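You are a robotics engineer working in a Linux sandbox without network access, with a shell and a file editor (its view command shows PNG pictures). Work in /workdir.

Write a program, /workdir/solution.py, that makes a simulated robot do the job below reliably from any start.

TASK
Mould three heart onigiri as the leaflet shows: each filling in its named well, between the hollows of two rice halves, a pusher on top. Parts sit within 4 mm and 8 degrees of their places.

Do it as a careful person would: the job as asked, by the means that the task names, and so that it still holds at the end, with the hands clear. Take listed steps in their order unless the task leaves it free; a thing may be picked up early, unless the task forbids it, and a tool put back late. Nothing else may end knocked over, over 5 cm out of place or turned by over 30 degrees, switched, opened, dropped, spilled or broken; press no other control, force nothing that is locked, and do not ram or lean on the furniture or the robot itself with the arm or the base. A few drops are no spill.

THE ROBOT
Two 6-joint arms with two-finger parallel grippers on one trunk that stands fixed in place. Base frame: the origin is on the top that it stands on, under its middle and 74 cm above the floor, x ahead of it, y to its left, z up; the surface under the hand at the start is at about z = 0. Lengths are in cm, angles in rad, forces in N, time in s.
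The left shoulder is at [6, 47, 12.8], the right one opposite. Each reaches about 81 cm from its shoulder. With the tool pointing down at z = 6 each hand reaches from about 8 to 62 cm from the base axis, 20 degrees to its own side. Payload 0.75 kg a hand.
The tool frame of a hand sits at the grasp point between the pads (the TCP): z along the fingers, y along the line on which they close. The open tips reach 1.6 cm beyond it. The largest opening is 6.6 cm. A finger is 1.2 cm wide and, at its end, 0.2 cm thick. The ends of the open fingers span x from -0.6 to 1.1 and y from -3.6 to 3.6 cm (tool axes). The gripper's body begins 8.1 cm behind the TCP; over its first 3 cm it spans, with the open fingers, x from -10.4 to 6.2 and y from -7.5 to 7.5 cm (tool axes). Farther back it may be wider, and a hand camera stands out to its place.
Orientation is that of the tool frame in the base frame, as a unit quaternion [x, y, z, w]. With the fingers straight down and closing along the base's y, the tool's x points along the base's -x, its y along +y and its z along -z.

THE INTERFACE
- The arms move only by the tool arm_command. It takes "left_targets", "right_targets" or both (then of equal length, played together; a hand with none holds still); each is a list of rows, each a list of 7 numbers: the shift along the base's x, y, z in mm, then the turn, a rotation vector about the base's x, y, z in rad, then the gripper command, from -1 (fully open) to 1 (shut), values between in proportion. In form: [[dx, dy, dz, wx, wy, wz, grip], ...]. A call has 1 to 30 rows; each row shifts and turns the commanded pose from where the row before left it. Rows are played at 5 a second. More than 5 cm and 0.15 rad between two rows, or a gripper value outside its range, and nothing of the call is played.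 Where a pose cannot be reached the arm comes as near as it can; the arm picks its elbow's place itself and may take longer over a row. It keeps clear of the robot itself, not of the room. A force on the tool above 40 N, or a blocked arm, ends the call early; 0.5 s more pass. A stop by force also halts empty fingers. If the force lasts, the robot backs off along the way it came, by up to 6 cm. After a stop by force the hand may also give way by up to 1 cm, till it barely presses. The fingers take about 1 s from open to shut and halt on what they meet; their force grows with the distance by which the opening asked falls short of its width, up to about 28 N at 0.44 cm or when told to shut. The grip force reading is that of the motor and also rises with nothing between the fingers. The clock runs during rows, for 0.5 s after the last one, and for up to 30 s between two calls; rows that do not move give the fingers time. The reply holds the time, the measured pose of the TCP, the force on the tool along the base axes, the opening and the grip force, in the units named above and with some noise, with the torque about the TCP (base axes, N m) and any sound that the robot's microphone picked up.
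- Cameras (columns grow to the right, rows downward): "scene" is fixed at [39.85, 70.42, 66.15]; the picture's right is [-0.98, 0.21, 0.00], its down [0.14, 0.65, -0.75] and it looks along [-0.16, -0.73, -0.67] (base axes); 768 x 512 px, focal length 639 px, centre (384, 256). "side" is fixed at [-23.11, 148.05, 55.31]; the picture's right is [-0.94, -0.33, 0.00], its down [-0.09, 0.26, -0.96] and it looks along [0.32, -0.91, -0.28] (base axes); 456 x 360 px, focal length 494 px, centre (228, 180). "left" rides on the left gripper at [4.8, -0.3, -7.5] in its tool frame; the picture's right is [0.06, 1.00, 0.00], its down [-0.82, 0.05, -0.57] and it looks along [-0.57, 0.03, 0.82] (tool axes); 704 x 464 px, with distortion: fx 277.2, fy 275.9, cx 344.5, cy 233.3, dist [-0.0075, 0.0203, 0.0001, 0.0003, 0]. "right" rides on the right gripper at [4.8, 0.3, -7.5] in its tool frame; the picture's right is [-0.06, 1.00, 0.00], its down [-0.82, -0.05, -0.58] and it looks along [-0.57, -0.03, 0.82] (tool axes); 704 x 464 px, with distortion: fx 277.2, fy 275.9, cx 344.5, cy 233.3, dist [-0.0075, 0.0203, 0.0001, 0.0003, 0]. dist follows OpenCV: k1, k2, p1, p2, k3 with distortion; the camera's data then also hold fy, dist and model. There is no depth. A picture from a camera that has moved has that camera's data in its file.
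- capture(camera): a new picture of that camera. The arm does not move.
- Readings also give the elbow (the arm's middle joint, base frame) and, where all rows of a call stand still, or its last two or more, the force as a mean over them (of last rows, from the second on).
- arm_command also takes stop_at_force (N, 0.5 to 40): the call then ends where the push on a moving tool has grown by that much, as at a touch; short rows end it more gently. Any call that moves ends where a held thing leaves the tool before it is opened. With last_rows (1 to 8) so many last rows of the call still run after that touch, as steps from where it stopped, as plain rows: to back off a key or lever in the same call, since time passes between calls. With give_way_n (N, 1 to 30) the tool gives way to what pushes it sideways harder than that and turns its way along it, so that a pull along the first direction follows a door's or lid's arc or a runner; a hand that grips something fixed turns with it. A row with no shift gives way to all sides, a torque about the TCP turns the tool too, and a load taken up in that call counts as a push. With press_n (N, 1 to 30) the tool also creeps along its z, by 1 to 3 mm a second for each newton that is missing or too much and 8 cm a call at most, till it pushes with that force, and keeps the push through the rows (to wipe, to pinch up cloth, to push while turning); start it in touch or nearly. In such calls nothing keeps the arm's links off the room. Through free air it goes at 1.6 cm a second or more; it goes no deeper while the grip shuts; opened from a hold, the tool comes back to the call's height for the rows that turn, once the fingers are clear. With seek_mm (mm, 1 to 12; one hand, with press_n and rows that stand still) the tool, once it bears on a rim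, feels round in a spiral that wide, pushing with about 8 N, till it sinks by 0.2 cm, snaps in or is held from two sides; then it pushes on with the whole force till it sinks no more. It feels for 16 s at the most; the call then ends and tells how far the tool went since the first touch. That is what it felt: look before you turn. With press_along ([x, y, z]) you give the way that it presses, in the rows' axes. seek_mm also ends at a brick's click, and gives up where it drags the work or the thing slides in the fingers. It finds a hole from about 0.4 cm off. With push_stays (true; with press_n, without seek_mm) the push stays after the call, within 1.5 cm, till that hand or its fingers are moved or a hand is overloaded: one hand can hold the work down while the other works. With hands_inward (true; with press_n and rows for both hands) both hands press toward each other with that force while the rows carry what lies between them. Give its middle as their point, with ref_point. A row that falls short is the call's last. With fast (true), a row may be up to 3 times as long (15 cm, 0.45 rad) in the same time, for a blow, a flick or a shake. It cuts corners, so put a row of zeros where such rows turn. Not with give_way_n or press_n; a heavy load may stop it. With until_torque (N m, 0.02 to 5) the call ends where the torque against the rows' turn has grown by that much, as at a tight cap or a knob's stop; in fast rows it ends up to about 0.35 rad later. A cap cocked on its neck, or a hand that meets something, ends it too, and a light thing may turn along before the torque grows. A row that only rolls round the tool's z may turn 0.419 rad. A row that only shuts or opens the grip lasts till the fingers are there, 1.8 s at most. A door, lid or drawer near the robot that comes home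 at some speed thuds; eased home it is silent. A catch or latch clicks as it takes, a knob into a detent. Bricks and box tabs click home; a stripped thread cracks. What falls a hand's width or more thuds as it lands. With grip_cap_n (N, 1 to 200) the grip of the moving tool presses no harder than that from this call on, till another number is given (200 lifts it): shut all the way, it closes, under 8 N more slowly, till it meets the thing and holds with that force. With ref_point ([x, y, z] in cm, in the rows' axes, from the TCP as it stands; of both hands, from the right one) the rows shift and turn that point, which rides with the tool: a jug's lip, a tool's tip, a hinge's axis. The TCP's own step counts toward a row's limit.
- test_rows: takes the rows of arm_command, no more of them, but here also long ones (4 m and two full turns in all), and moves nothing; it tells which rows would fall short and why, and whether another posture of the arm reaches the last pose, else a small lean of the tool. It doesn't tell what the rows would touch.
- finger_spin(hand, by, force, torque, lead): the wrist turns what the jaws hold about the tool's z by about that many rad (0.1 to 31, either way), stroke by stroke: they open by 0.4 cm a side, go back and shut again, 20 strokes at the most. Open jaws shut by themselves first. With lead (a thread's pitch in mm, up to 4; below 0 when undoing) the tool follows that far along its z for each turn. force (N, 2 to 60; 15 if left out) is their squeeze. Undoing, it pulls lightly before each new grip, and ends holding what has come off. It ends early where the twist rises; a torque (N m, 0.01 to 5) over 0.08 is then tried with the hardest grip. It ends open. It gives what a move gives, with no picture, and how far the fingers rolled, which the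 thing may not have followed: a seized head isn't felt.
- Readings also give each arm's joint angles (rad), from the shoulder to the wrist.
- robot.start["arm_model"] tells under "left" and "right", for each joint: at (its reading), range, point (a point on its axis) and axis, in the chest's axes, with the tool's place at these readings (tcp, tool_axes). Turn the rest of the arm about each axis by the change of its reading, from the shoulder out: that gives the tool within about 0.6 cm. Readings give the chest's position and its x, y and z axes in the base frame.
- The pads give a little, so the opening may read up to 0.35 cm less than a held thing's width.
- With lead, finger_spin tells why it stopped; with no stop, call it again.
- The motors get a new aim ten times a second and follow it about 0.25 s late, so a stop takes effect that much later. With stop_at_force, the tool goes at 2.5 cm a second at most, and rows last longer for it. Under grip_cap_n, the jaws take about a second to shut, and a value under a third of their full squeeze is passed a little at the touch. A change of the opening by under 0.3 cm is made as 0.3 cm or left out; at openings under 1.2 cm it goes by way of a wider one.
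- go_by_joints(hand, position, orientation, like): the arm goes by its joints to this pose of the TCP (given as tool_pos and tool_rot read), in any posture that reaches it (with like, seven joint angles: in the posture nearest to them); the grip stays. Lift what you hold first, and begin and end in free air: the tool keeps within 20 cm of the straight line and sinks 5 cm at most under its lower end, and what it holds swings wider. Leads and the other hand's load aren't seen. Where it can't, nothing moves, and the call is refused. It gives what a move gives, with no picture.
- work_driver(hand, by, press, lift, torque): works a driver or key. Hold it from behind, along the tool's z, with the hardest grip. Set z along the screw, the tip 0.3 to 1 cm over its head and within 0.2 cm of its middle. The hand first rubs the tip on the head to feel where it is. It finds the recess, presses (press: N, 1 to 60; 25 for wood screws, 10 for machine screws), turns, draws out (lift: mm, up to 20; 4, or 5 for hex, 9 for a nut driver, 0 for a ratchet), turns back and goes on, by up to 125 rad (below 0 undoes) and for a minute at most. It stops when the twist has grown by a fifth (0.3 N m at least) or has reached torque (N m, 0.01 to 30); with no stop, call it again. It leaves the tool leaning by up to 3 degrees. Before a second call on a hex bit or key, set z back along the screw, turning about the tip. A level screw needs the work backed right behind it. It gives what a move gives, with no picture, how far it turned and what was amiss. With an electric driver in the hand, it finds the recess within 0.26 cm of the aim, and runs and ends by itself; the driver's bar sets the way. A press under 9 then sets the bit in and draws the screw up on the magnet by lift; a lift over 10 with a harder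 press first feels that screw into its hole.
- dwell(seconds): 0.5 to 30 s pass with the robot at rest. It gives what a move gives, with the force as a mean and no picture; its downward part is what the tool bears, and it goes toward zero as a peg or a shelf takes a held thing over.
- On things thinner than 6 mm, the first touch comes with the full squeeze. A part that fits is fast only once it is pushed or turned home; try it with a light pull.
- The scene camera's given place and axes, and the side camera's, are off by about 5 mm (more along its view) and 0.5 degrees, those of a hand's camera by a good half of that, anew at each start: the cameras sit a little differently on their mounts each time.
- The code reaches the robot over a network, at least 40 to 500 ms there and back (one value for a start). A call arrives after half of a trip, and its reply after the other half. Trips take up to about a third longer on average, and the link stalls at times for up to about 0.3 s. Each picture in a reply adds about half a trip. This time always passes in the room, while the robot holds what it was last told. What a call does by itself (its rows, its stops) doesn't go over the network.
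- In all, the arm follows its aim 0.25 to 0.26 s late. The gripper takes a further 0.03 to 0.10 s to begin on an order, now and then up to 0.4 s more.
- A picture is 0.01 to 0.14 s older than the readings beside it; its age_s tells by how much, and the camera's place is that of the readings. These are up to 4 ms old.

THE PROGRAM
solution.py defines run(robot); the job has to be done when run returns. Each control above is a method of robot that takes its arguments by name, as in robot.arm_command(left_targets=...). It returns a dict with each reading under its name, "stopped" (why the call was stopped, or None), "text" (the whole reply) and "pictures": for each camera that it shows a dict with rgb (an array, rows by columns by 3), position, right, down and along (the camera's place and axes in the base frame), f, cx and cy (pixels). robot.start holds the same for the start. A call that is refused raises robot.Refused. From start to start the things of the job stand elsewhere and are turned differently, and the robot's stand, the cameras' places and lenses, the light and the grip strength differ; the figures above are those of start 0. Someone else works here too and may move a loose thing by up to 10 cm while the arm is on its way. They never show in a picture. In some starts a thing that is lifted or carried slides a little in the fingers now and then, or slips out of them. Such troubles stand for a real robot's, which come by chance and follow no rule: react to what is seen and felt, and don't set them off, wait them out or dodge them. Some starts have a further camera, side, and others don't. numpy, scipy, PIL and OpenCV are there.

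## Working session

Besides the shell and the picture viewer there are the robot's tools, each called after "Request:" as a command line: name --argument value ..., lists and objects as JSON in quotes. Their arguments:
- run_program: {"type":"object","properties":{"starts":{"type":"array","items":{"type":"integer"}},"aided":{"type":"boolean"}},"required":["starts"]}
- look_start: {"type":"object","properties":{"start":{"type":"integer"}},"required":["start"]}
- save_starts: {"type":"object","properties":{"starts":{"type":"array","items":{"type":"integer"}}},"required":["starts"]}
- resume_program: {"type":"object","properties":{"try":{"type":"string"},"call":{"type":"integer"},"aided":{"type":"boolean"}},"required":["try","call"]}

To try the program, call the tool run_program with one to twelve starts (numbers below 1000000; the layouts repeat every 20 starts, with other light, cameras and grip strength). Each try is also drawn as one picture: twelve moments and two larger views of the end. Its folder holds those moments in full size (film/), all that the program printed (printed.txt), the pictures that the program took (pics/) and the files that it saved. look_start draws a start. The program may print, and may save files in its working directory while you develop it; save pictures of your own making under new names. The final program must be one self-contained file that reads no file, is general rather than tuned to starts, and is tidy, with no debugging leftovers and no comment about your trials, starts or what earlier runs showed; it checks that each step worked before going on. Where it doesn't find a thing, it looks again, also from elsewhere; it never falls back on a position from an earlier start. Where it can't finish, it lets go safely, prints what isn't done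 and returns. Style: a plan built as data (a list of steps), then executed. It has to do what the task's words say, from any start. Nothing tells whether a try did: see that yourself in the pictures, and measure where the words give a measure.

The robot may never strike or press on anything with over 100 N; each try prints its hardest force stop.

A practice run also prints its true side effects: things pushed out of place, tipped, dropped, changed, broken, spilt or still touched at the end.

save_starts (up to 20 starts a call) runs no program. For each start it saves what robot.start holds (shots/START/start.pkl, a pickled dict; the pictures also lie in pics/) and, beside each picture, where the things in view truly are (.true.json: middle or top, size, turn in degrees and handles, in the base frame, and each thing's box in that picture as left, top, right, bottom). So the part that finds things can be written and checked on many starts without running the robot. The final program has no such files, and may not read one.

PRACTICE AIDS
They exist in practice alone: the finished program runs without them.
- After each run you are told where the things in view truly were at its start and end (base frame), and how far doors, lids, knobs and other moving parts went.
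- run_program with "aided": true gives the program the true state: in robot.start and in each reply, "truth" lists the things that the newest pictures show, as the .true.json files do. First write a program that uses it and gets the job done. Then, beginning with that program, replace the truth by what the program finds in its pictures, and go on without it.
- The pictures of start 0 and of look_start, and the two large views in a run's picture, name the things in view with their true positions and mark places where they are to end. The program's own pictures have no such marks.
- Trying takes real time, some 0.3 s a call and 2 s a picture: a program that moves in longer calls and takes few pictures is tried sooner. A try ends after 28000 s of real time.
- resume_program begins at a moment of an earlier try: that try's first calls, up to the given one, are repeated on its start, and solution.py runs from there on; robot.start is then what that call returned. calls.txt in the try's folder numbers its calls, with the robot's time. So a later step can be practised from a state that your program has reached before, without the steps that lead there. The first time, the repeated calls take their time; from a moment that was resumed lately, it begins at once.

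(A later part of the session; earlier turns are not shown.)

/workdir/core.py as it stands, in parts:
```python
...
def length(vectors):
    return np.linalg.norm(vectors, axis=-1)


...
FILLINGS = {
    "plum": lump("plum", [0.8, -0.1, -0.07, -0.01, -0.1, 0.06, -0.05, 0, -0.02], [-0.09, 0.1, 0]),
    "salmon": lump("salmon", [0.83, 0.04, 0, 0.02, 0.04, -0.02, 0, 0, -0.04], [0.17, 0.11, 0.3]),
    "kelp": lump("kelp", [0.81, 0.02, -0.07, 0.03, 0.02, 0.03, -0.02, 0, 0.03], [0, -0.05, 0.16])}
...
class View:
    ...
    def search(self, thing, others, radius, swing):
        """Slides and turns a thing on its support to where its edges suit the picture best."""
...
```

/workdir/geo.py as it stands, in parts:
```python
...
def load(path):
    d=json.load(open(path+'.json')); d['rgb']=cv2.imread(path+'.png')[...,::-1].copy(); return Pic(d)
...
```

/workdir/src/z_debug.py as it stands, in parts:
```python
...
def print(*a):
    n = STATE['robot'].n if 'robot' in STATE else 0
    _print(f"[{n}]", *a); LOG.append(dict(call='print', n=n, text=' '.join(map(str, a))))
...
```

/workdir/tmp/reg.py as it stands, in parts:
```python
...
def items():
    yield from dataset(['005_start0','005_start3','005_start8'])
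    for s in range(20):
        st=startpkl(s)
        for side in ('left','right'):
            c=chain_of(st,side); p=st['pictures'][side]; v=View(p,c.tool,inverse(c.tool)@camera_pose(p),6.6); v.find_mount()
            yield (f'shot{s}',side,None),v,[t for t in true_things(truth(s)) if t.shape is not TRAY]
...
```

Request:
run_program --starts '[63,64,65,67,68,69,70,72,73,76,78,79]' --aided true

```text
start 63: the program ran to its end; ended at 693 s after 383 calls; force stops 0; side effects: none; picture: runs/010_start63/film.png
truly, at the start (base frame, cm): triple heart mould middle [31.9, -1.7, 2.6], turned -88.0 degrees; rice heart half middle [24.7, 20.0, 1.2], turned -90.0 degrees; rice heart half middle [25.3, 29.6, 1.2], turned 81.0 degrees; plum filling middle [35.4, -22.7, 1.2], turned -90.0 degrees; heart pusher middle [27.1, -32.5, 2.2], turned -96.0 degrees; rice heart half middle [33.0, 19.4, 1.2], turned -99.0 degrees; rice heart half middle [33.6, 29.0, 1.2], turned 88.0 degrees; salmon filling middle [42.4, -22.7, 1.2], turned -90.0 degrees; heart pusher middle [34.7, -30.3, 2.2], turned 138.0 degrees; rice heart half middle [41.3, 18.9, 1.2], turned -92.0 degrees; rice heart half middle [41.9, 28.5, 1.2], turned 90.0 degrees; kelp filling middle [28.4, -22.7, 1.2], turned -90.0 degrees; heart pusher middle [43.7, -32.5, 2.2], turned -83.0 degrees; black rice tray middle [33.4, 24.2, 0.7], turned -94.0 degrees; teal filling tray middle [35.4, -28.5, 0.7], turned -90.0 degrees; onigiri leaflet middle [60.2, -1.3, 13.3], turned -90.0 degrees
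truly, at the end (base frame, cm): triple heart mould middle [32.0, -1.8, 2.6], turned -88.0 degrees; rice heart half middle [32.4, 5.7, 1.8], turned -88.0 degrees; rice heart half middle [32.4, 5.7, 3.4], turned 92.0 degrees; heart pusher middle [32.4, 5.7, 6.0], turned -87.0 degrees; rice heart half middle [33.1, -9.0, 1.8], turned -88.0 degrees; rice heart half middle [33.0, -9.0, 3.4], turned 91.0 degrees; salmon filling middle [32.7, -1.8, 2.5], turned -77.0 degrees; heart pusher middle [33.1, -9.1, 6.0], turned -87.0 degrees; rice heart half middle [32.7, -1.7, 1.8], turned -87.0 degrees; rice heart half middle [32.8, -1.6, 3.4], turned 92.0 degrees; heart pusher middle [32.8, -1.8, 6.0], turned -88.0 degrees; napkin middle [31.2, 45.6, 2.3], its own corners [[32.0, 44.0, 0.1], [40.3, 47.2, 0.2], [25.3, 47.8, 5.2], [21.7, 49.9, 0.1]], 15% lying open; teal filling tray middle [35.4, -28.5, 0.7], turned -90.0 degrees; black rice tray middle [33.4, 24.2, 0.7], turned -94.0 degrees
[383] real 2023 sim 692

start 64: the program ran to its end; ended at 593 s after 395 calls; force stops 0; side effects: none; picture: runs/010_start64/film.png
truly, at the start (base frame, cm): triple heart mould middle [28.7, -2.2, 2.6], turned 42.0 degrees; rice heart half middle [25.0, 20.2, 1.2], turned -87.0 degrees; rice heart half middle [25.2, 29.8, 1.2], turned 84.0 degrees; plum filling middle [34.5, -23.3, 1.2], turned -88.0 degrees; heart pusher middle [26.5, -33.4, 2.2], turned -94.0 degrees; rice heart half middle [33.3, 20.1, 1.2], turned -96.0 degrees; rice heart half middle [33.5, 29.7, 1.2], turned 91.0 degrees; salmon filling middle [41.4, -23.1, 1.2], turned -88.0 degrees; heart pusher middle [34.8, -33.1, 2.2], turned -85.0 degrees; rice heart half middle [41.6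, 19.9, 1.2], turned -89.0 degrees; rice heart half middle [41.8, 29.5, 1.2], turned 93.0 degrees; kelp filling middle [27.5, -23.6, 1.2], turned -88.0 degrees; heart pusher middle [43.1, -32.9, 2.2], turned -81.0 degrees; teal filling tray middle [34.7, -29.1, 0.7], turned -88.0 degrees; black rice tray middle [33.5, 24.9, 0.7], turned -91.0 degrees; onigiri leaflet middle [61.4, -1.4, 13.3], turned -89.0 degrees
truly, at the end (base frame, cm): triple heart mould middle [28.7, -2.2, 2.6], turned 42.0 degrees; rice heart half middle [22.8, -6.5, 1.8], turned 43.0 degrees; rice heart half middle [22.6, -6.5, 3.4], turned -138.0 degrees; heart pusher middle [33.6, 3.3, 6.0], turned 43.0 degrees; rice heart half middle [28.2, -1.7, 1.8], turned 42.0 degrees; rice heart half middle [28.1, -1.7, 3.4], turned -138.0 degrees; salmon filling middle [28.1, -1.7, 2.5], turned -65.0 degrees; heart pusher middle [28.1, -1.6, 6.0], turned 43.0 degrees; rice heart half middle [33.7, 3.2, 1.8], turned 42.0 degrees; rice heart half middle [33.7, 3.4, 3.4], turned -137.0 degrees; heart pusher middle [22.8, -6.6, 6.0], turned 42.0 degrees; napkin middle [31.1, 45.6, 2.3], its own corners [[32.0, 44.0, 0.1], [40.3, 47.2, 0.2], [25.2, 47.5, 5.3], [21.7, 49.9, 0.1]], 15% lying open; teal filling tray middle [34.7, -29.1, 0.7], turned -88.0 degrees; black rice tray middle [33.5, 24.9, 0.7], turned -91.0 degrees
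[65] the lower half is not where it was
[395] real 1719 sim 593

start 65: the program ran to its end; ended at 542 s after 390 calls; force stops 0; side effects: none; picture: runs/010_start65/film.png
truly, at the start (base frame, cm): triple heart mould middle [26.9, -2.5, 2.6], turned -91.0 degrees; rice heart half middle [26.3, 19.1, 1.2], turned -80.0 degrees; rice heart half middle [25.4, 28.7, 1.2], turned 91.0 degrees; plum filling middle [35.4, -22.7, 1.2], turned -90.0 degrees; heart pusher middle [27.1, -32.5, 2.2], turned -96.0 degrees; rice heart half middle [34.6, 20.0, 1.2], turned -89.0 degrees; rice heart half middle [33.6, 29.5, 1.2], turned 98.0 degrees; salmon filling middle [42.4, -22.7, 1.2], turned -90.0 degrees; heart pusher middle [34.7, -31.3, 2.2], turned 64.0 degrees; rice heart half middle [42.9, 20.8, 1.2], turned -82.0 degrees; rice heart half middle [41.9, 30.4, 1.2], turned 100.0 degrees; kelp filling middle [28.4, -22.7, 1.2], turned -90.0 degrees; heart pusher middle [43.7, -32.5, 2.2], turned -83.0 degrees; teal filling tray middle [35.4, -28.5, 0.7], turned -90.0 degrees; black rice tray middle [34.2, 24.8, 0.7], turned -84.0 degrees; onigiri leaflet middle [60.4, -1.5, 13.3], turned -91.0 degrees
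truly, at the end (base frame, cm): triple heart mould middle [26.9, -2.5, 2.6], turned -91.0 degrees; rice heart half middle [27.9, 4.9, 1.8], turned -92.0 degrees; rice heart half middle [27.8, 4.9, 3.4], turned 91.0 degrees; heart pusher middle [27.8, 4.8, 6.0], turned -91.0 degrees; rice heart half middle [27.6, -2.4, 1.8], turned -91.0 degrees; rice heart half middle [27.7, -2.6, 3.4], turned 89.0 degrees; salmon filling middle [27.7, -2.4, 2.5], turned -33.0 degrees; heart pusher middle [27.6, -9.9, 6.0], turned -91.0 degrees; rice heart half middle [27.4, -9.9, 1.8], turned -92.0 degrees; rice heart half middle [27.5, -9.8, 3.4], turned 91.0 degrees; kelp filling middle [27.4, -9.9, 2.5], turned -72.0 degrees; heart pusher middle [27.7, -2.5, 6.0], turned -92.0 degrees; napkin middle [31.1, 45.6, 2.3], its own corners [[32.0, 44.0, 0.1], [40.3, 47.2, 0.2], [25.2, 47.5, 5.3], [21.7, 49.9, 0.1]], 15% lying open; teal filling tray middle [35.4, -28.5, 0.7], turned -90.0 degrees; black rice tray middle [34.2, 24.8, 0.7], turned -84.0 degrees
[68] the lower half is not where it was
[131]    slid [-0.06  0.    0.  ]
[134]    slid [0. 0. 0.]
[390] real 1532 sim 542

start 67: the program ran to its end; ended at 532 s after 395 calls; force stops 0; side effects: none; picture: runs/010_start67/film.png
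truly, at the start (base frame, cm): triple heart mould middle [34.9, -2.8, 2.6], turned -93.0 degrees; rice heart half middle [25.0, 20.3, 1.2], turned -85.0 degrees; rice heart half middle [24.8, 29.9, 1.2], turned 86.0 degrees; plum filling middle [36.5, -24.2, 1.2], turned -54.0 degrees; heart pusher middle [27.1, -32.5, 2.2], turned -96.0 degrees; rice heart half middle [33.1, 19.1, 1.2], turned 16.0 degrees; rice heart half middle [33.1, 30.0, 1.2], turned 93.0 degrees; salmon filling middle [42.4, -22.7, 1.2], turned -90.0 degrees; heart pusher middle [35.4, -32.5, 2.2], turned -87.0 degrees; rice heart half middle [41.6, 20.6, 1.2], turned -87.0 degrees; rice heart half middle [41.4, 30.2, 1.2], turned 95.0 degrees; kelp filling middle [28.4, -22.7, 1.2], turned -90.0 degrees; heart pusher middle [43.7, -32.5, 2.2], turned -83.0 degrees; teal filling tray middle [35.4, -28.5, 0.7], turned -90.0 degrees; black rice tray middle [33.2, 25.2, 0.7], turned -89.0 degrees; onigiri leaflet middle [62.1, -6.3, 13.3], turned -90.0 degrees
truly, at the end (base frame, cm): triple heart mould middle [34.9, -2.8, 2.6], turned -93.0 degrees; rice heart half middle [36.3, 4.5, 1.8], turned -92.0 degrees; rice heart half middle [36.2, 4.6, 3.4], turned 89.0 degrees; heart pusher middle [36.1, 4.5, 6.0], turned -93.0 degrees; rice heart half middle [35.6, -2.8, 1.8], turned -94.0 degrees; rice heart half middle [35.2, -10.3, 3.4], turned 88.0 degrees; heart pusher middle [35.7, -2.9, 6.0], turned -94.0 degrees; rice heart half middle [35.2, -10.1, 1.8], turned -95.0 degrees; rice heart half middle [35.6, -2.8, 3.4], turned 87.0 degrees; heart pusher middle [35.3, -10.2, 6.0], turned -93.0 degrees; napkin middle [31.2, 45.6, 2.2], its own corners [[32.0, 44.0, 0.1], [40.3, 47.2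, 0.2], [25.3, 47.9, 4.9], [21.7, 49.9, 0.1]], 15% lying open; teal filling tray middle [35.4, -28.5, 0.7], turned -90.0 degrees; black rice tray middle [33.2, 25.2, 0.7], turned -89.0 degrees
[395] real 1491 sim 532

start 68: the program ran to its end; ended at 552 s after 420 calls; force stops 0; side effects: none; picture: runs/010_start68/film.png
truly, at the start (base frame, cm): triple heart mould middle [31.2, -3.5, 2.6], turned 170.0 degrees; rice heart half middle [25.9, 20.5, 1.2], turned -89.0 degrees; rice heart half middle [26.3, 30.1, 1.2], turned 82.0 degrees; plum filling middle [34.6, -24.4, 1.2], turned -89.0 degrees; heart pusher middle [26.4, -34.3, 2.2], turned -95.0 degrees; rice heart half middle [34.2, 20.1, 1.2], turned -98.0 degrees; rice heart half middle [34.6, 29.7, 1.2], turned 89.0 degrees; salmon filling middle [41.6, -24.3, 1.2], turned -89.0 degrees; heart pusher middle [34.7, -34.2, 2.2], turned -86.0 degrees; rice heart half middle [42.4, 19.7, 1.2], turned -91.0 degrees; rice heart half middle [42.9, 29.3, 1.2], turned 91.0 degrees; kelp filling middle [27.6, -24.5, 1.2], turned -89.0 degrees; heart pusher middle [43.0, -34.1, 2.2], turned -82.0 degrees; teal filling tray middle [34.7, -30.2, 0.7], turned -89.0 degrees; black rice tray middle [34.4, 24.9, 0.7], turned -93.0 degrees; onigiri leaflet middle [61.1, -3.6, 13.3], turned -90.0 degrees
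truly, at the end (base frame, cm): triple heart mould middle [31.2, -3.5, 2.6], turned 170.0 degrees; rice heart half middle [23.8, -3.0, 1.8], turned 169.0 degrees; rice heart half middle [23.8, -3.0, 3.4], turned -11.0 degrees; heart pusher middle [38.3, -5.6, 6.0], turned 170.0 degrees; rice heart half middle [31.1, -4.3, 1.8], turned 170.0 degrees; rice heart half middle [31.1, -4.3, 3.4], turned -10.0 degrees; heart pusher middle [31.0, -4.1, 6.0], turned 171.0 degrees; rice heart half middle [38.3, -5.5, 1.8], turned 169.0 degrees; rice heart half middle [38.3, -5.5, 3.4], turned -12.0 degrees; heart pusher middle [23.7, -2.9, 6.0], turned 170.0 degrees; napkin middle [31.2, 45.6, 2.3], its own corners [[32.0, 44.0, 0.1], [40.3, 47.2, 0.2], [25.2, 47.5, 5.3], [21.7, 49.9, 0.1]], 15% lying open; teal filling tray middle [34.7, -30.2, 0.7], turned -89.0 degrees; black rice tray middle [34.4, 24.9, 0.7], turned -93.0 degrees
[420] real 1543 sim 552

start 69: the program ran to its end; ended at 535 s after 409 calls; force stops 0; side effects: none; picture: runs/010_start69/film.png
truly, at the start (base frame, cm): triple heart mould middle [33.2, -1.6, 2.6], turned -77.0 degrees; rice heart half middle [24.6, 20.4, 1.2], turned -88.0 degrees; rice heart half middle [24.9, 30.0, 1.2], turned 83.0 degrees; plum filling middle [33.8, -22.8, 1.2], turned -86.0 degrees; heart pusher middle [26.1, -33.1, 2.2], turned -92.0 degrees; rice heart half middle [32.9, 20.1, 1.2], turned -97.0 degrees; rice heart half middle [33.2, 29.6, 1.2], turned 90.0 degrees; salmon filling middle [40.8, -22.3, 1.2], turned -86.0 degrees; heart pusher middle [34.4, -32.6, 2.2], turned -83.0 degrees; rice heart half middle [41.1, 19.7, 1.2], turned -90.0 degrees; rice heart half middle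 [41.5, 29.3, 1.2], turned 92.0 degrees; kelp filling middle [26.8, -23.3, 1.2], turned -86.0 degrees; heart pusher middle [42.7, -32.0, 2.2], turned -79.0 degrees; teal filling tray middle [34.2, -28.6, 0.7], turned -86.0 degrees; black rice tray middle [33.1, 24.8, 0.7], turned -92.0 degrees; onigiri leaflet middle [62.1, -2.7, 13.3], turned -90.0 degrees
truly, at the end (base frame, cm): triple heart mould middle [33.2, -1.6, 2.6], turned -77.0 degrees; rice heart half middle [32.3, 5.7, 1.8], turned -75.0 degrees; rice heart half middle [32.2, 5.7, 3.4], turned 104.0 degrees; heart pusher middle [32.2, 5.8, 6.0], turned -77.0 degrees; rice heart half middle [35.7, -8.7, 1.8], turned -76.0 degrees; rice heart half middle [35.5, -8.6, 3.4], turned 104.0 degrees; heart pusher middle [33.9, -1.5, 6.0], turned -77.0 degrees; rice heart half middle [33.8, -1.5, 1.8], turned -77.0 degrees; rice heart half middle [33.8, -1.5, 3.4], turned 103.0 degrees; kelp filling middle [35.6, -8.7, 2.5], turned -61.0 degrees; heart pusher middle [35.6, -8.7, 6.0], turned -77.0 degrees; napkin middle [31.2, 45.6, 2.2], its own corners [[32.0, 44.0, 0.1], [40.3, 47.2, 0.2], [25.3, 48.1, 4.9], [21.7, 49.9, 0.1]], 15% lying open; teal filling tray middle [34.2, -28.6, 0.7], turned -86.0 degrees; black rice tray middle [33.1, 24.8, 0.7], turned -92.0 degrees
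[38] the lower half is not where it was
[409] real 1543 sim 535

start 70: the program ran to its end; ended at 613 s after 389 calls; force stops 0; side effects: none; picture: runs/010_start70/film.png
truly, at the start (base frame, cm): triple heart mould middle [31.7, -0.6, 2.6], turned 15.0 degrees; rice heart half middle [23.8, 21.3, 1.2], turned -95.0 degrees; rice heart half middle [25.4, 30.8, 1.2], turned 76.0 degrees; plum filling middle [35.8, -23.8, 1.2], turned 76.0 degrees; heart pusher middle [27.1, -32.5, 2.2], turned -96.0 degrees; rice heart half middle [32.0, 19.9, 1.2], turned -104.0 degrees; rice heart half middle [33.6, 29.4, 1.2], turned 83.0 degrees; salmon filling middle [42.4, -22.7, 1.2], turned -90.0 degrees; heart pusher middle [35.4, -32.5, 2.2], turned -87.0 degrees; rice heart half middle [40.2, 18.6, 1.2], turned -97.0 degrees; rice heart half middle [41.8, 28.0, 1.2], turned 85.0 degrees; kelp filling middle [28.4, -22.7, 1.2], turned -90.0 degrees; heart pusher middle [43.7, -32.5, 2.2], turned -83.0 degrees; black rice tray middle [32.8, 24.7, 0.7], turned -99.0 degrees; teal filling tray middle [35.4, -28.5, 0.7], turned -90.0 degrees; onigiri leaflet middle [60.9, -5.0, 13.3], turned -93.0 degrees
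truly, at the end (base frame, cm): triple heart mould middle [31.7, -0.6, 2.6], turned 16.0 degrees; rice heart half middle [24.3, -1.9, 1.8], turned 16.0 degrees; rice heart half middle [24.2, -1.8, 3.4], turned -163.0 degrees; plum filling middle [24.2, -1.9, 2.5], turned 110.0 degrees; heart pusher middle [38.6, 2.1, 6.0], turned 15.0 degrees; rice heart half middle [31.5, 0.0, 1.8], turned 15.0 degrees; rice heart half middle [31.5, 0.1, 3.4], turned -165.0 degrees; salmon filling middle [31.5, -0.1, 2.5], turned -74.0 degrees; heart pusher middle [31.4, 0.1, 6.0], turned 15.0 degrees; rice heart half middle [38.5, 2.2, 1.8], turned 15.0 degrees; rice heart half middle [38.5, 2.1, 3.4], turned -164.0 degrees; heart pusher middle [24.4, -1.8, 6.0], turned 15.0 degrees; napkin middle [31.1, 45.6, 2.3], its own corners [[32.0, 44.0, 0.1], [40.3, 47.2, 0.2], [25.2, 47.5, 5.3], [21.7, 49.9, 0.1]], 15% lying open; teal filling tray middle [35.4, -28.5, 0.7], turned -90.0 degrees; black rice tray middle [32.8, 24.7, 0.7], turned -99.0 degrees
[22]    slid [-0.03  0.    0.18]
[30]    slid [0. 0. 0.]
[109]    slid [-0.06  0.    0.24]
[113]    slid [0. 0. 0.]
[389] real 1757 sim 613

start 72: the program ran to its end; ended at 562 s after 412 calls; force stops 0; side effects: none; picture: runs/010_start72/film.png
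truly, at the start (base frame, cm): triple heart mould middle [33.9, 0.9, 2.6], turned -29.0 degrees; rice heart half middle [26.1, 20.3, 1.2], turned -88.0 degrees; rice heart half middle [26.5, 29.9, 1.2], turned 83.0 degrees; plum filling middle [32.9, -22.6, 1.2], turned -85.0 degrees; heart pusher middle [25.5, -33.1, 2.2], turned -91.0 degrees; rice heart half middle [34.4, 19.9, 1.2], turned -97.0 degrees; rice heart half middle [34.8, 29.5, 1.2], turned 90.0 degrees; salmon filling middle [39.9, -21.9, 1.2], turned -85.0 degrees; heart pusher middle [33.3, -30.4, 2.2], turned -95.0 degrees; rice heart half middle [42.7, 19.6, 1.2], turned -90.0 degrees; rice heart half middle [43.1, 29.2, 1.2], turned 92.0 degrees; kelp filling middle [25.9, -23.2, 1.2], turned -85.0 degrees; heart pusher middle [42.0, -31.5, 2.2], turned -78.0 degrees; black rice tray middle [34.7, 24.7, 0.7], turned -92.0 degrees; teal filling tray middle [33.4, -28.3, 0.7], turned -85.0 degrees; onigiri leaflet middle [61.3, -4.4, 13.3], turned -89.0 degrees
truly, at the end (base frame, cm): triple heart mould middle [33.9, 0.9, 2.6], turned -29.0 degrees; rice heart half middle [27.7, 5.2, 1.8], turned -29.0 degrees; rice heart half middle [27.7, 5.2, 3.4], turned 151.0 degrees; heart pusher middle [40.7, -2.1, 6.0], turned -29.0 degrees; rice heart half middle [34.2, 1.5, 1.8], turned -30.0 degrees; rice heart half middle [34.2, 1.6, 3.4], turned 150.0 degrees; heart pusher middle [34.2, 1.6, 6.0], turned -29.0 degrees; rice heart half middle [40.6, -2.1, 1.8], turned -32.0 degrees; rice heart half middle [40.6, -2.0, 3.4], turned 150.0 degrees; heart pusher middle [27.7, 5.2, 6.0], turned -30.0 degrees; napkin middle [31.2, 45.6, 2.3], its own corners [[32.0, 44.0, 0.1], [40.3, 47.2, 0.2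], [25.2, 47.5, 5.3], [21.7, 49.9, 0.1]], 15% lying open; teal filling tray middle [33.4, -28.3, 0.7], turned -85.0 degrees; black rice tray middle [34.7, 24.7, 0.7], turned -92.0 degrees
[412] real 1504 sim 562

start 73: the program ran to its end; ended at 516 s after 404 calls; force stops 0; side effects: none; picture: runs/010_start73/film.png
truly, at the start (base frame, cm): triple heart mould middle [29.9, -1.9, 2.6], turned -178.0 degrees; rice heart half middle [27.1, 19.7, 1.2], turned -86.0 degrees; rice heart half middle [27.0, 29.3, 1.2], turned 85.0 degrees; plum filling middle [33.4, -24.1, 1.2], turned -102.0 degrees; heart pusher middle [26.1, -32.7, 2.2], turned -93.0 degrees; rice heart half middle [35.4, 19.7, 1.2], turned -95.0 degrees; rice heart half middle [35.3, 29.3, 1.2], turned 92.0 degrees; salmon filling middle [40.9, -22.1, 1.2], turned -87.0 degrees; heart pusher middle [34.7, -34.0, 2.2], turned 94.0 degrees; rice heart half middle [43.7, 19.7, 1.2], turned -88.0 degrees; rice heart half middle [43.6, 29.3, 1.2], turned 94.0 degrees; kelp filling middle [26.9, -22.9, 1.2], turned -87.0 degrees; heart pusher middle [42.7, -31.8, 2.2], turned -80.0 degrees; teal filling tray middle [34.2, -28.3, 0.7], turned -87.0 degrees; black rice tray middle [35.4, 24.5, 0.7], turned -90.0 degrees; onigiri leaflet middle [61.4, -2.6, 13.3], turned -90.0 degrees
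truly, at the end (base frame, cm): triple heart mould middle [29.9, -1.9, 2.6], turned -178.0 degrees; rice heart half middle [22.5, -2.9, 1.8], turned -178.0 degrees; rice heart half middle [22.5, -2.9, 3.4], turned 1.0 degrees; heart pusher middle [29.9, -2.7, 6.0], turned -177.0 degrees; rice heart half middle [30.0, -2.7, 1.8], turned -177.0 degrees; rice heart half middle [29.9, -2.7, 3.4], turned 3.0 degrees; heart pusher middle [37.4, -2.3, 6.0], turned -178.0 degrees; rice heart half middle [37.3, -2.5, 1.8], turned -179.0 degrees; rice heart half middle [37.3, -2.3, 3.4], turned 2.0 degrees; kelp filling middle [22.5, -3.1, 2.5], turned -75.0 degrees; heart pusher middle [22.4, -2.9, 6.0], turned -177.0 degrees; napkin middle [31.1, 45.6, 2.3], its own corners [[32.0, 44.0, 0.1], [40.3, 47.2, 0.2], [25.2, 47.5, 5.3], [21.7, 49.9, 0.1]], 15% lying open; teal filling tray middle [34.2, -28.3, 0.7], turned -87.0 degrees; black rice tray middle [35.4, 24.5, 0.7], turned -90.0 degrees
[404] real 1532 sim 516

start 76: the program ran to its end; ended at 571 s after 390 calls; force stops 0; side effects: none; picture: runs/010_start76/film.png
truly, at the start (base frame, cm): triple heart mould middle [36.4, -6.2, 2.6], turned -78.0 degrees; rice heart half middle [27.1, 14.7, 1.2], turned -86.0 degrees; rice heart half middle [27.1, 24.3, 1.2], turned 85.0 degrees; plum filling middle [32.9, -27.7, 1.2], turned -84.0 degrees; heart pusher middle [25.6, -38.2, 2.2], turned -90.0 degrees; rice heart half middle [35.4, 14.7, 1.2], turned -95.0 degrees; rice heart half middle [35.4, 24.3, 1.2], turned 92.0 degrees; salmon filling middle [39.9, -27.0, 1.2], turned -84.0 degrees; heart pusher middle [33.8, -37.4, 2.2], turned -81.0 degrees; rice heart half middle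 [43.7, 14.7, 1.2], turned -88.0 degrees; rice heart half middle [43.7, 24.3, 1.2], turned 94.0 degrees; kelp filling middle [25.9, -28.3, 1.2], turned -84.0 degrees; heart pusher middle [42.1, -36.6, 2.2], turned -77.0 degrees; black rice tray middle [35.4, 19.5, 0.7], turned -90.0 degrees; teal filling tray middle [33.5, -33.4, 0.7], turned -84.0 degrees; onigiri leaflet middle [61.7, -5.6, 13.3], turned -89.0 degrees
truly, at the end (base frame, cm): triple heart mould middle [36.4, -6.2, 2.6], turned -78.0 degrees; rice heart half middle [38.7, -13.3, 3.4], turned 101.0 degrees; plum filling middle [35.5, 1.4, 2.5], turned -57.0 degrees; heart pusher middle [35.6, 1.3, 6.0], turned -78.0 degrees; rice heart half middle [38.7, -13.1, 1.8], turned -78.0 degrees; rice heart half middle [35.6, 1.3, 3.4], turned 102.0 degrees; heart pusher middle [37.1, -6.0, 6.0], turned -79.0 degrees; rice heart half middle [37.2, -5.9, 1.8], turned -78.0 degrees; rice heart half middle [37.1, -5.9, 3.4], turned 102.0 degrees; kelp filling middle [38.6, -13.3, 2.5], turned -58.0 degrees; heart pusher middle [38.7, -13.2, 6.0], turned -79.0 degrees; napkin middle [31.2, 40.7, 2.2], its own corners [[32.0, 39.0, 0.1], [40.3, 42.2, 0.1], [25.3, 43.3, 4.6], [21.7, 44.9, 0.1]], 16% lying open; teal filling tray middle [33.5, -33.4, 0.7], turned -84.0 degrees; black rice tray middle [35.4, 19.5, 0.7], turned -90.0 degrees
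[390] real 1687 sim 571

start 78: the program ran to its end; ended at 512 s after 414 calls; force stops 0; side effects: none; picture: runs/010_start78/film.png
truly, at the start (base frame, cm): triple heart mould middle [32.7, -3.0, 2.6], turned -90.0 degrees; rice heart half middle [25.2, 20.7, 1.2], turned -89.0 degrees; rice heart half middle [25.7, 30.3, 1.2], turned 82.0 degrees; plum filling middle [34.8, -23.2, 1.2], turned -95.0 degrees; heart pusher middle [25.7, -32.2, 2.2], turned -101.0 degrees; rice heart half middle [33.4, 20.2, 1.2], turned -98.0 degrees; rice heart half middle [34.0, 29.8, 1.2], turned 89.0 degrees; salmon filling middle [41.8, -23.8, 1.2], turned -95.0 degrees; heart pusher middle [34.0, -32.9, 2.2], turned -92.0 degrees; rice heart half middle [41.7, 19.8, 1.2], turned -91.0 degrees; rice heart half middle [42.3, 29.3, 1.2], turned 91.0 degrees; kelp filling middle [27.9, -22.6, 1.2], turned -95.0 degrees; heart pusher middle [42.2, -33.6, 2.2], turned -88.0 degrees; teal filling tray middle [34.4, -29.0, 0.7], turned -95.0 degrees; black rice tray middle [33.8, 25.0, 0.7], turned -93.0 degrees; onigiri leaflet middle [60.4, -3.6, 13.3], turned -90.0 degrees
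truly, at the end (base frame, cm): triple heart mould middle [32.7, -3.0, 2.6], turned -90.0 degrees; rice heart half middle [33.5, 4.3, 1.8], turned -92.0 degrees; rice heart half middle [33.4, -10.4, 3.4], turned 89.0 degrees; plum filling middle [33.5, 4.3, 2.5], turned -50.0 degrees; heart pusher middle [33.6, 4.4, 6.0], turned -90.0 degrees; rice heart half middle [33.5, -10.3, 1.8], turned -91.0 degrees; rice heart half middle [33.5, 4.3, 3.4], turned 90.0 degrees; salmon filling middle [33.6, -3.0, 2.5], turned -60.0 degrees; heart pusher middle [33.4, -3.0, 6.0], turned -91.0 degrees; rice heart half middle [33.5, -3.0, 1.8], turned -93.0 degrees; rice heart half middle [33.4, -3.0, 3.4], turned 89.0 degrees; kelp filling middle [33.4, -10.4, 2.5], turned -70.0 degrees; heart pusher middle [33.5, -10.5, 6.0], turned -90.0 degrees; napkin middle [31.2, 45.6, 2.3], its own corners [[32.0, 44.0, 0.1], [40.3, 47.2, 0.1], [25.2, 47.5, 5.3], [21.7, 49.9, 0.1]], 15% lying open; teal filling tray middle [34.3, -29.0, 0.7], turned -95.0 degrees; black rice tray middle [33.8, 25.0, 0.7], turned -93.0 degrees
[203]    slid [-0.06  0.    0.  ]
[205]    slid [-0.09  0.    0.09]
[414] real 1427 sim 512

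start 79: the program ran to its end; ended at 555 s after 400 calls; force stops 0; side effects: none; picture: runs/010_start79/film.png
truly, at the start (base frame, cm): triple heart mould middle [37.0, -0.2, 2.6], turned -91.0 degrees; rice heart half middle [25.4, 19.8, 1.2], turned -86.0 degrees; rice heart half middle [25.3, 29.4, 1.2], turned 85.0 degrees; plum filling middle [34.9, -23.2, 1.2], turned -90.0 degrees; heart pusher middle [26.6, -33.0, 2.2], turned -96.0 degrees; rice heart half middle [33.7, 19.9, 1.2], turned -95.0 degrees; rice heart half middle [33.6, 29.5, 1.2], turned 92.0 degrees; salmon filling middle [41.9, -23.2, 1.2], turned -90.0 degrees; heart pusher middle [34.9, -33.0, 2.2], turned -87.0 degrees; rice heart half middle [42.0, 19.9, 1.2], turned -88.0 degrees; rice heart half middle [41.9, 29.5, 1.2], turned 94.0 degrees; kelp filling middle [27.9, -23.2, 1.2], turned -90.0 degrees; heart pusher middle [43.2, -33.0, 2.2], turned -83.0 degrees; black rice tray middle [33.7, 24.7, 0.7], turned -90.0 degrees; teal filling tray middle [34.9, -29.0, 0.7], turned -90.0 degrees; onigiri leaflet middle [60.8, -1.0, 13.3], turned -91.0 degrees
truly, at the end (base frame, cm): triple heart mould middle [37.1, -0.2, 2.6], turned -91.0 degrees; rice heart half middle [37.8, 7.3, 1.8], turned -91.0 degrees; rice heart half middle [38.0, 7.1, 3.4], turned 90.0 degrees; plum filling middle [37.8, 7.2, 2.5], turned -20.0 degrees; heart pusher middle [38.0, 7.0, 6.0], turned -91.0 degrees; rice heart half middle [37.8, -7.6, 1.8], turned -91.0 degrees; rice heart half middle [37.8, -0.3, 3.4], turned 90.0 degrees; heart pusher middle [37.8, -0.2, 6.0], turned -90.0 degrees; rice heart half middle [37.8, -0.4, 1.8], turned -92.0 degrees; rice heart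 half middle [37.8, -7.6, 3.4], turned 90.0 degrees; kelp filling middle [37.7, -7.6, 2.5], turned -81.0 degrees; heart pusher middle [37.7, -7.6, 6.0], turned -91.0 degrees; napkin middle [31.1, 45.6, 2.3], its own corners [[32.0, 44.0, 0.1], [40.3, 47.2, 0.2], [25.2, 47.5, 5.3], [21.7, 49.9, 0.1]], 15% lying open; teal filling tray middle [34.9, -29.0, 0.7], turned -90.0 degrees; black rice tray middle [33.7, 24.7, 0.7], turned -90.0 degrees
[200] the upper half is not where it was
[400] real 1620 sim 555
```

```bash
cd /workdir && cat > tmp/res.py <<'E'
import sys,re; sys.path.insert(0,'.')
from dev import *
for n in sys.argv[1:]:
    L=pickle.load(open(f'runs/{n}/log.pkl','rb')); w={}
    for e in L:
        if e['call']=='placed':
            m=re.search(r'\[(.*)\] yaw (-?\d+) tilt (\d+)',e['line'])
            if not m: print('  ?',e['line']); continue
            p=np.array(m[1].split(),float); y=int(m[2]); t=int(m[3]); k=e['step'][0]; k='fill' if k in FILLINGS else k[:5]
            if k=='upper': t=180-t; y=(y%360)-180
            w.setdefault(k,[]).append('%.2f/%d/%d'%(length(p[:2]),0 if k=='fill' else y,t))
    print(n[4:],' | '.join(k+' '+' '.join(v) for k,v in w.items()))
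E
python3 tmp/res.py $(ls runs | grep 010_); python3 tmp/drops.py $(ls runs | grep 010_)
```

```text
start63 lower 0.09/0/0 0.05/1/0 0.16/0/0 | fill 0.14/0/0 0.05/0/0 0.04/0/0 | upper 0.09/0/0 0.09/0/0 0.16/-1/0 | pushe 0.12/1/0 0.06/0/0 0.12/1/0
start64 lower 0.13/1/0 0.06/0/0 0.10/0/0 | fill 0.09/0/0 0.11/0/0 0.14/0/0 | upper 0.14/0/0 0.11/0/0 0.10/0/0 | pushe 0.09/0/0 0.11/1/0 0.09/1/0
start65 lower 0.04/0/0 0.12/0/0 0.12/-1/0 | fill 0.09/0/0 0.12/0/0 0.12/0/0 | upper 0.07/2/0 0.11/0/0 0.10/2/0 | pushe 0.09/0/0 0.05/-1/0 0.08/0/0
start67 lower 0.09/-1/0 0.06/-1/0 0.13/-2/0 | fill 0.08/0/0 0.07/0/0 0.09/0/0 | upper 0.22/0/0 0.06/-1/0 0.09/1/0 | pushe 0.08/0/0 0.08/-1/0 0.04/0/0
start68 lower 0.05/-1/0 0.07/0/0 0.05/-1/0 | fill 0.15/0/0 0.18/0/0 0.20/0/0 | upper 0.05/-2/0 0.07/0/0 0.05/-1/0 | pushe 0.09/0/0 0.15/1/0 0.10/0/0
start69 lower 0.07/2/0 0.15/0/0 0.12/1/0 | fill 0.07/0/0 0.15/0/0 0.07/0/0 | upper 0.09/1/0 0.15/0/0 0.09/1/0 | pushe 0.07/0/0 0.07/0/0 0.07/0/0
start70 lower 0.22/1/0 0.12/1/0 0.22/0/0 | fill 0.20/0/0 0.22/0/0 0.16/0/0 | upper 0.20/2/0 0.02/0/0 0.22/1/0 | pushe 0.03/0/0 0.11/0/0 0.05/-1/0
start72 lower 0.12/0/0 0.08/-1/0 0.14/-3/0 | fill 0.07/0/0 0.16/0/0 0.07/0/0 | upper 0.12/0/0 0.08/-1/0 0.12/-1/0 | pushe 0.12/-1/0 0.08/0/0 0.07/0/0
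start73 lower 0.11/-1/0 0.09/0/0 0.04/0/0 | fill 0.11/0/0 0.06/0/0 0.18/0/0 | upper 0.11/0/0 0.06/1/0 0.04/-1/0 | pushe 0.12/0/0 0.06/1/0 0.14/1/0
start76 lower 0.22/0/0 0.09/1/0 0.17/1/0 | fill 0.15/0/0 0.09/0/0 0.07/0/9 | upper 0.11/0/0 0.15/0/0 0.14/-1/0 | pushe 0.11/0/0 0.05/-1/0 0.08/-1/0
start78 lower 0.10/-2/0 0.05/-3/0 0.10/-1/0 | fill 0.10/0/0 0.15/0/0 0.05/0/0 | upper 0.10/0/0 0.05/-1/0 0.05/-1/0 | pushe 0.15/0/0 0.05/-1/0 0.12/0/0
start79 lower 0.14/0/0 0.20/-1/0 0.18/0/0 | fill 0.07/0/0 0.10/0/0 0.22/0/0 | upper 0.09/1/0 0.11/1/0 0.18/1/0 | pushe 0.18/0/0 0.05/1/0 0.02/0/0
start63 plum i44 h 135 t18 est [+0.09 -0.04 +4.29] true [+0.01 -0.09 +4.15] tilt 2 rice [-0.09 +0.02] -> [+0.11 -0.09 +2.45] tilt 0 w 1.60 2.02 dyaw 5
start63 salm i55 h  45 t 5 est [+0.01 -0.13 +4.08] true [+0.02 -0.05 +4.05] tilt 1 rice [+0.02 -0.05] -> [+0.02 -0.05 +2.45] tilt 0 w 1.66 2.18 dyaw -6
start63 kelp i66 h -90 t17 est [-0.04 -0.09 +3.86] true [-0.06 -0.10 +3.85] tilt 2 rice [-0.16 +0.00] -> [+0.04 -0.00 +2.45] tilt 0 w 1.70 2.21 dyaw -4
start64 plum i48 h -90 t14 est [+0.10 +0.09 +3.73] true [+0.05 +0.07 +3.55] tilt 1 rice [+0.13 +0.01] -> [+0.05 +0.07 +2.45] tilt 0 w 1.68 2.18 dyaw 1
start64 salm i59 h -90 t16 est [-0.03 +0.05 +3.35] true [-0.04 -0.04 +3.15] tilt 1 rice [-0.04 -0.04] -> [-0.11 +0.03 +2.45] tilt 0 w 1.70 2.21 dyaw 0
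start64 kelp i69 h  45 t13 est [-0.11 -0.05 +3.76] true [-0.14 -0.01 +3.75] tilt 2 rice [-0.06 -0.08] -> [-0.14 -0.01 +2.45] tilt 0 w 1.66 2.06 dyaw -1
start65 plum i48 h 135 t 8 est [+0.01 -0.01 +4.15] true [-0.02 +0.03 +4.15] tilt 2 rice [-0.02 +0.03] -> [+0.08 +0.03 +2.45] tilt 0 w 1.64 2.04 dyaw 6
start65 salm i59 h -90 t15 est [-0.08 +0.03 +3.54] true [-0.11 +0.05 +3.35] tilt 1 rice [-0.11 -0.05] -> [-0.11 +0.05 +2.45] tilt 0 w 1.64 2.16 dyaw -4
start65 kelp i69 h -90 t17 est [-0.09 -0.04 +3.61] true [-0.00 -0.02 +3.55] tilt 1 rice [+0.00 -0.12] -> [+0.00 -0.12 +2.45] tilt 0 w 1.66 2.06 dyaw 2
start67 plum i45 h 135 t18 est [-0.01 -0.07 +4.34] true [+0.04 +0.07 +4.25] tilt 2 rice [-0.06 +0.07] -> [+0.04 +0.07 +2.45] tilt 0 w 1.65 2.05 dyaw 5
start67 salm i56 h-120 t15 est [+0.02 -0.07 +4.08] true [+0.06 -0.04 +3.95] tilt 1 rice [-0.04 -0.05] -> [+0.06 -0.04 +2.45] tilt 0 w 1.72 2.15 dyaw 0
start67 kelp i68 h -90 t15 est [-0.01 -0.05 +3.32] true [-0.02 -0.06 +3.25] tilt 1 rice [-0.12 +0.04] -> [+0.08 -0.05 +2.45] tilt 0 w 1.68 2.08 dyaw -2
start68 plum i47 h -90 t13 est [+0.03 -0.00 +3.36] true [+0.05 -0.01 +3.25] tilt 2 rice [+0.05 -0.01] -> [+0.15 +0.01 +2.45] tilt 0 w 1.62 2.12 dyaw 5
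start68 salm i58 h -90 t14 est [-0.02 +0.12 +3.51] true [+0.06 +0.08 +3.45] tilt 2 rice [-0.04 +0.06] -> [+0.04 +0.18 +2.45] tilt 0 w 1.68 2.08 dyaw -1
start68 kelp i70 h -75 t21 est [+0.04 +0.07 +3.80] true [+0.08 +0.06 +3.75] tilt 1 rice [-0.02 +0.05] -> [+0.18 +0.08 +2.45] tilt 0 w 1.66 2.16 dyaw 6
start69 plum i48 h 165 t14 est [+0.08 +0.09 +4.26] true [+0.07 +0.02 +4.15] tilt 1 rice [+0.07 +0.02] -> [+0.07 +0.02 +2.45] tilt 0 w 1.61 2.03 dyaw 0
start69 salm i59 h 165 t10 est [+0.03 -0.07 +4.17] true [+0.04 -0.14 +4.05] tilt 0 rice [+0.04 -0.14] -> [+0.04 -0.14 +2.45] tilt 0 w 1.69 2.08 dyaw -1
start69 kelp i70 h -90 t17 est [-0.02 +0.06 +3.19] true [+0.07 -0.00 +3.15] tilt 1 rice [-0.01 +0.12] -> [+0.07 -0.00 +2.45] tilt 0 w 1.64 2.13 dyaw -2
start70 plum i42 h -90 t14 est [-0.11 +0.00 +4.11] true [-0.19 -0.06 +3.95] tilt 1 rice [-0.12 -0.18] -> [-0.19 -0.06 +2.45] tilt 0 w 1.64 2.11 dyaw 8
start70 salm i52 h  15 t 9 est [+0.07 -0.09 +4.60] true [-0.06 -0.21 +4.25] tilt 1 rice [-0.04 -0.11] -> [-0.06 -0.21 +2.45] tilt 0 w 1.68 2.18 dyaw -5
start70 kelp i63 h  15 t12 est [-0.07 +0.09 +4.37] true [-0.12 +0.10 +4.25] tilt 1 rice [-0.10 +0.20] -> [-0.12 +0.10 +2.45] tilt 0 w 1.72 2.22 dyaw 2
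start72 plum i44 h 135 t10 est [+0.02 -0.02 +3.85] true [-0.03 +0.06 +3.85] tilt 1 rice [-0.12 +0.01] -> [-0.03 +0.06 +2.45] tilt 0 w 1.68 2.16 dyaw -2
start72 salm i57 h 135 t 8 est [+0.01 -0.07 +4.05] true [+0.02 -0.16 +3.95] tilt 2 rice [-0.03 -0.07] -> [+0.02 -0.16 +2.45] tilt 0 w 1.71 2.19 dyaw 0
start72 kelp i69 h  45 t 9 est [-0.03 -0.07 +4.40] true [-0.08 -0.12 +4.45] tilt 1 rice [-0.08 -0.12] -> [+0.01 -0.07 +2.45] tilt 0 w 1.71 2.19 dyaw -3
start73 plum i44 h -90 t13 est [+0.09 +0.03 +3.28] true [+0.11 +0.01 +3.25] tilt 0 rice [+0.02 +0.11] -> [+0.11 +0.01 +2.45] tilt 0 w 1.62 2.02 dyaw -3
start73 salm i57 h -90 t14 est [-0.05 -0.00 +3.62] true [+0.03 +0.05 +3.45] tilt 2 rice [-0.07 +0.06] -> [+0.03 +0.05 +2.45] tilt 0 w 1.71 2.1 dyaw -1
start73 kelp i68 h -90 t15 est [+0.05 -0.19 +3.97] true [+0.14 -0.11 +3.95] tilt 1 rice [+0.04 -0.00] -> [+0.14 -0.11 +2.45] tilt 0 w 1.68 2.1 dyaw -1
start76 plum i46 h 165 t 9 est [-0.09 -0.08 +3.80] true [-0.13 -0.07 +3.85] tilt 2 rice [-0.21 +0.05] -> [-0.13 -0.07 +2.45] tilt 0 w 1.62 2.02 dyaw -1
start76 salm i57 h  45 t10 est [-0.03 -0.01 +4.01] true [-0.03 +0.08 +4.05] tilt 1 rice [-0.03 +0.08] -> [-0.03 +0.08 +2.45] tilt 0 w 1.65 2.16 dyaw -4
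start76 kelp i67 h -90 t16 est [+0.05 -0.03 +3.57] true [+0.03 +0.03 +3.55] tilt 1 rice [-0.16 +0.07] -> [+0.01 -0.07 +2.55] tilt 9 w 1.65 2.07 dyaw 4
start78 plum i47 h 135 t13 est [+0.07 -0.02 +4.27] true [+0.09 +0.05 +4.25] tilt 2 rice [+0.09 +0.05] -> [+0.09 +0.05 +2.45] tilt 0 w 1.68 2.17 dyaw -2
start78 salm i57 h-120 t13 est [-0.01 +0.05 +4.21] true [+0.00 +0.05 +4.05] tilt 2 rice [+0.00 +0.05] -> [+0.00 +0.15 +2.45] tilt 0 w 1.71 2.1 dyaw -4
start78 kelp i69 h -90 t16 est [-0.09 +0.05 +3.40] true [+0.01 -0.05 +3.45] tilt 0 rice [-0.09 +0.05] -> [+0.01 -0.05 +2.45] tilt 0 w 1.68 2.17 dyaw 7
start79 plum i44 h 135 t29 est [-0.07 -0.09 +4.64] true [-0.12 -0.08 +4.55] tilt 1 rice [-0.12 -0.08] -> [-0.02 -0.07 +2.45] tilt 0 w 1.63 2.14 dyaw -1
start79 salm i54 h 165 t 8 est [+0.15 -0.03 +4.35] true [+0.19 +0.06 +4.25] tilt 2 rice [+0.19 +0.06] -> [+0.09 -0.04 +2.45] tilt 0 w 1.70 2.21 dyaw 7
start79 kelp i65 h -90 t16 est [-0.01 +0.01 +3.67] true [+0.10 +0.09 +3.65] tilt 1 rice [-0.01 +0.18] -> [+0.20 +0.09 +2.45] tilt 0 w 1.68 2.09 dyaw 3
```

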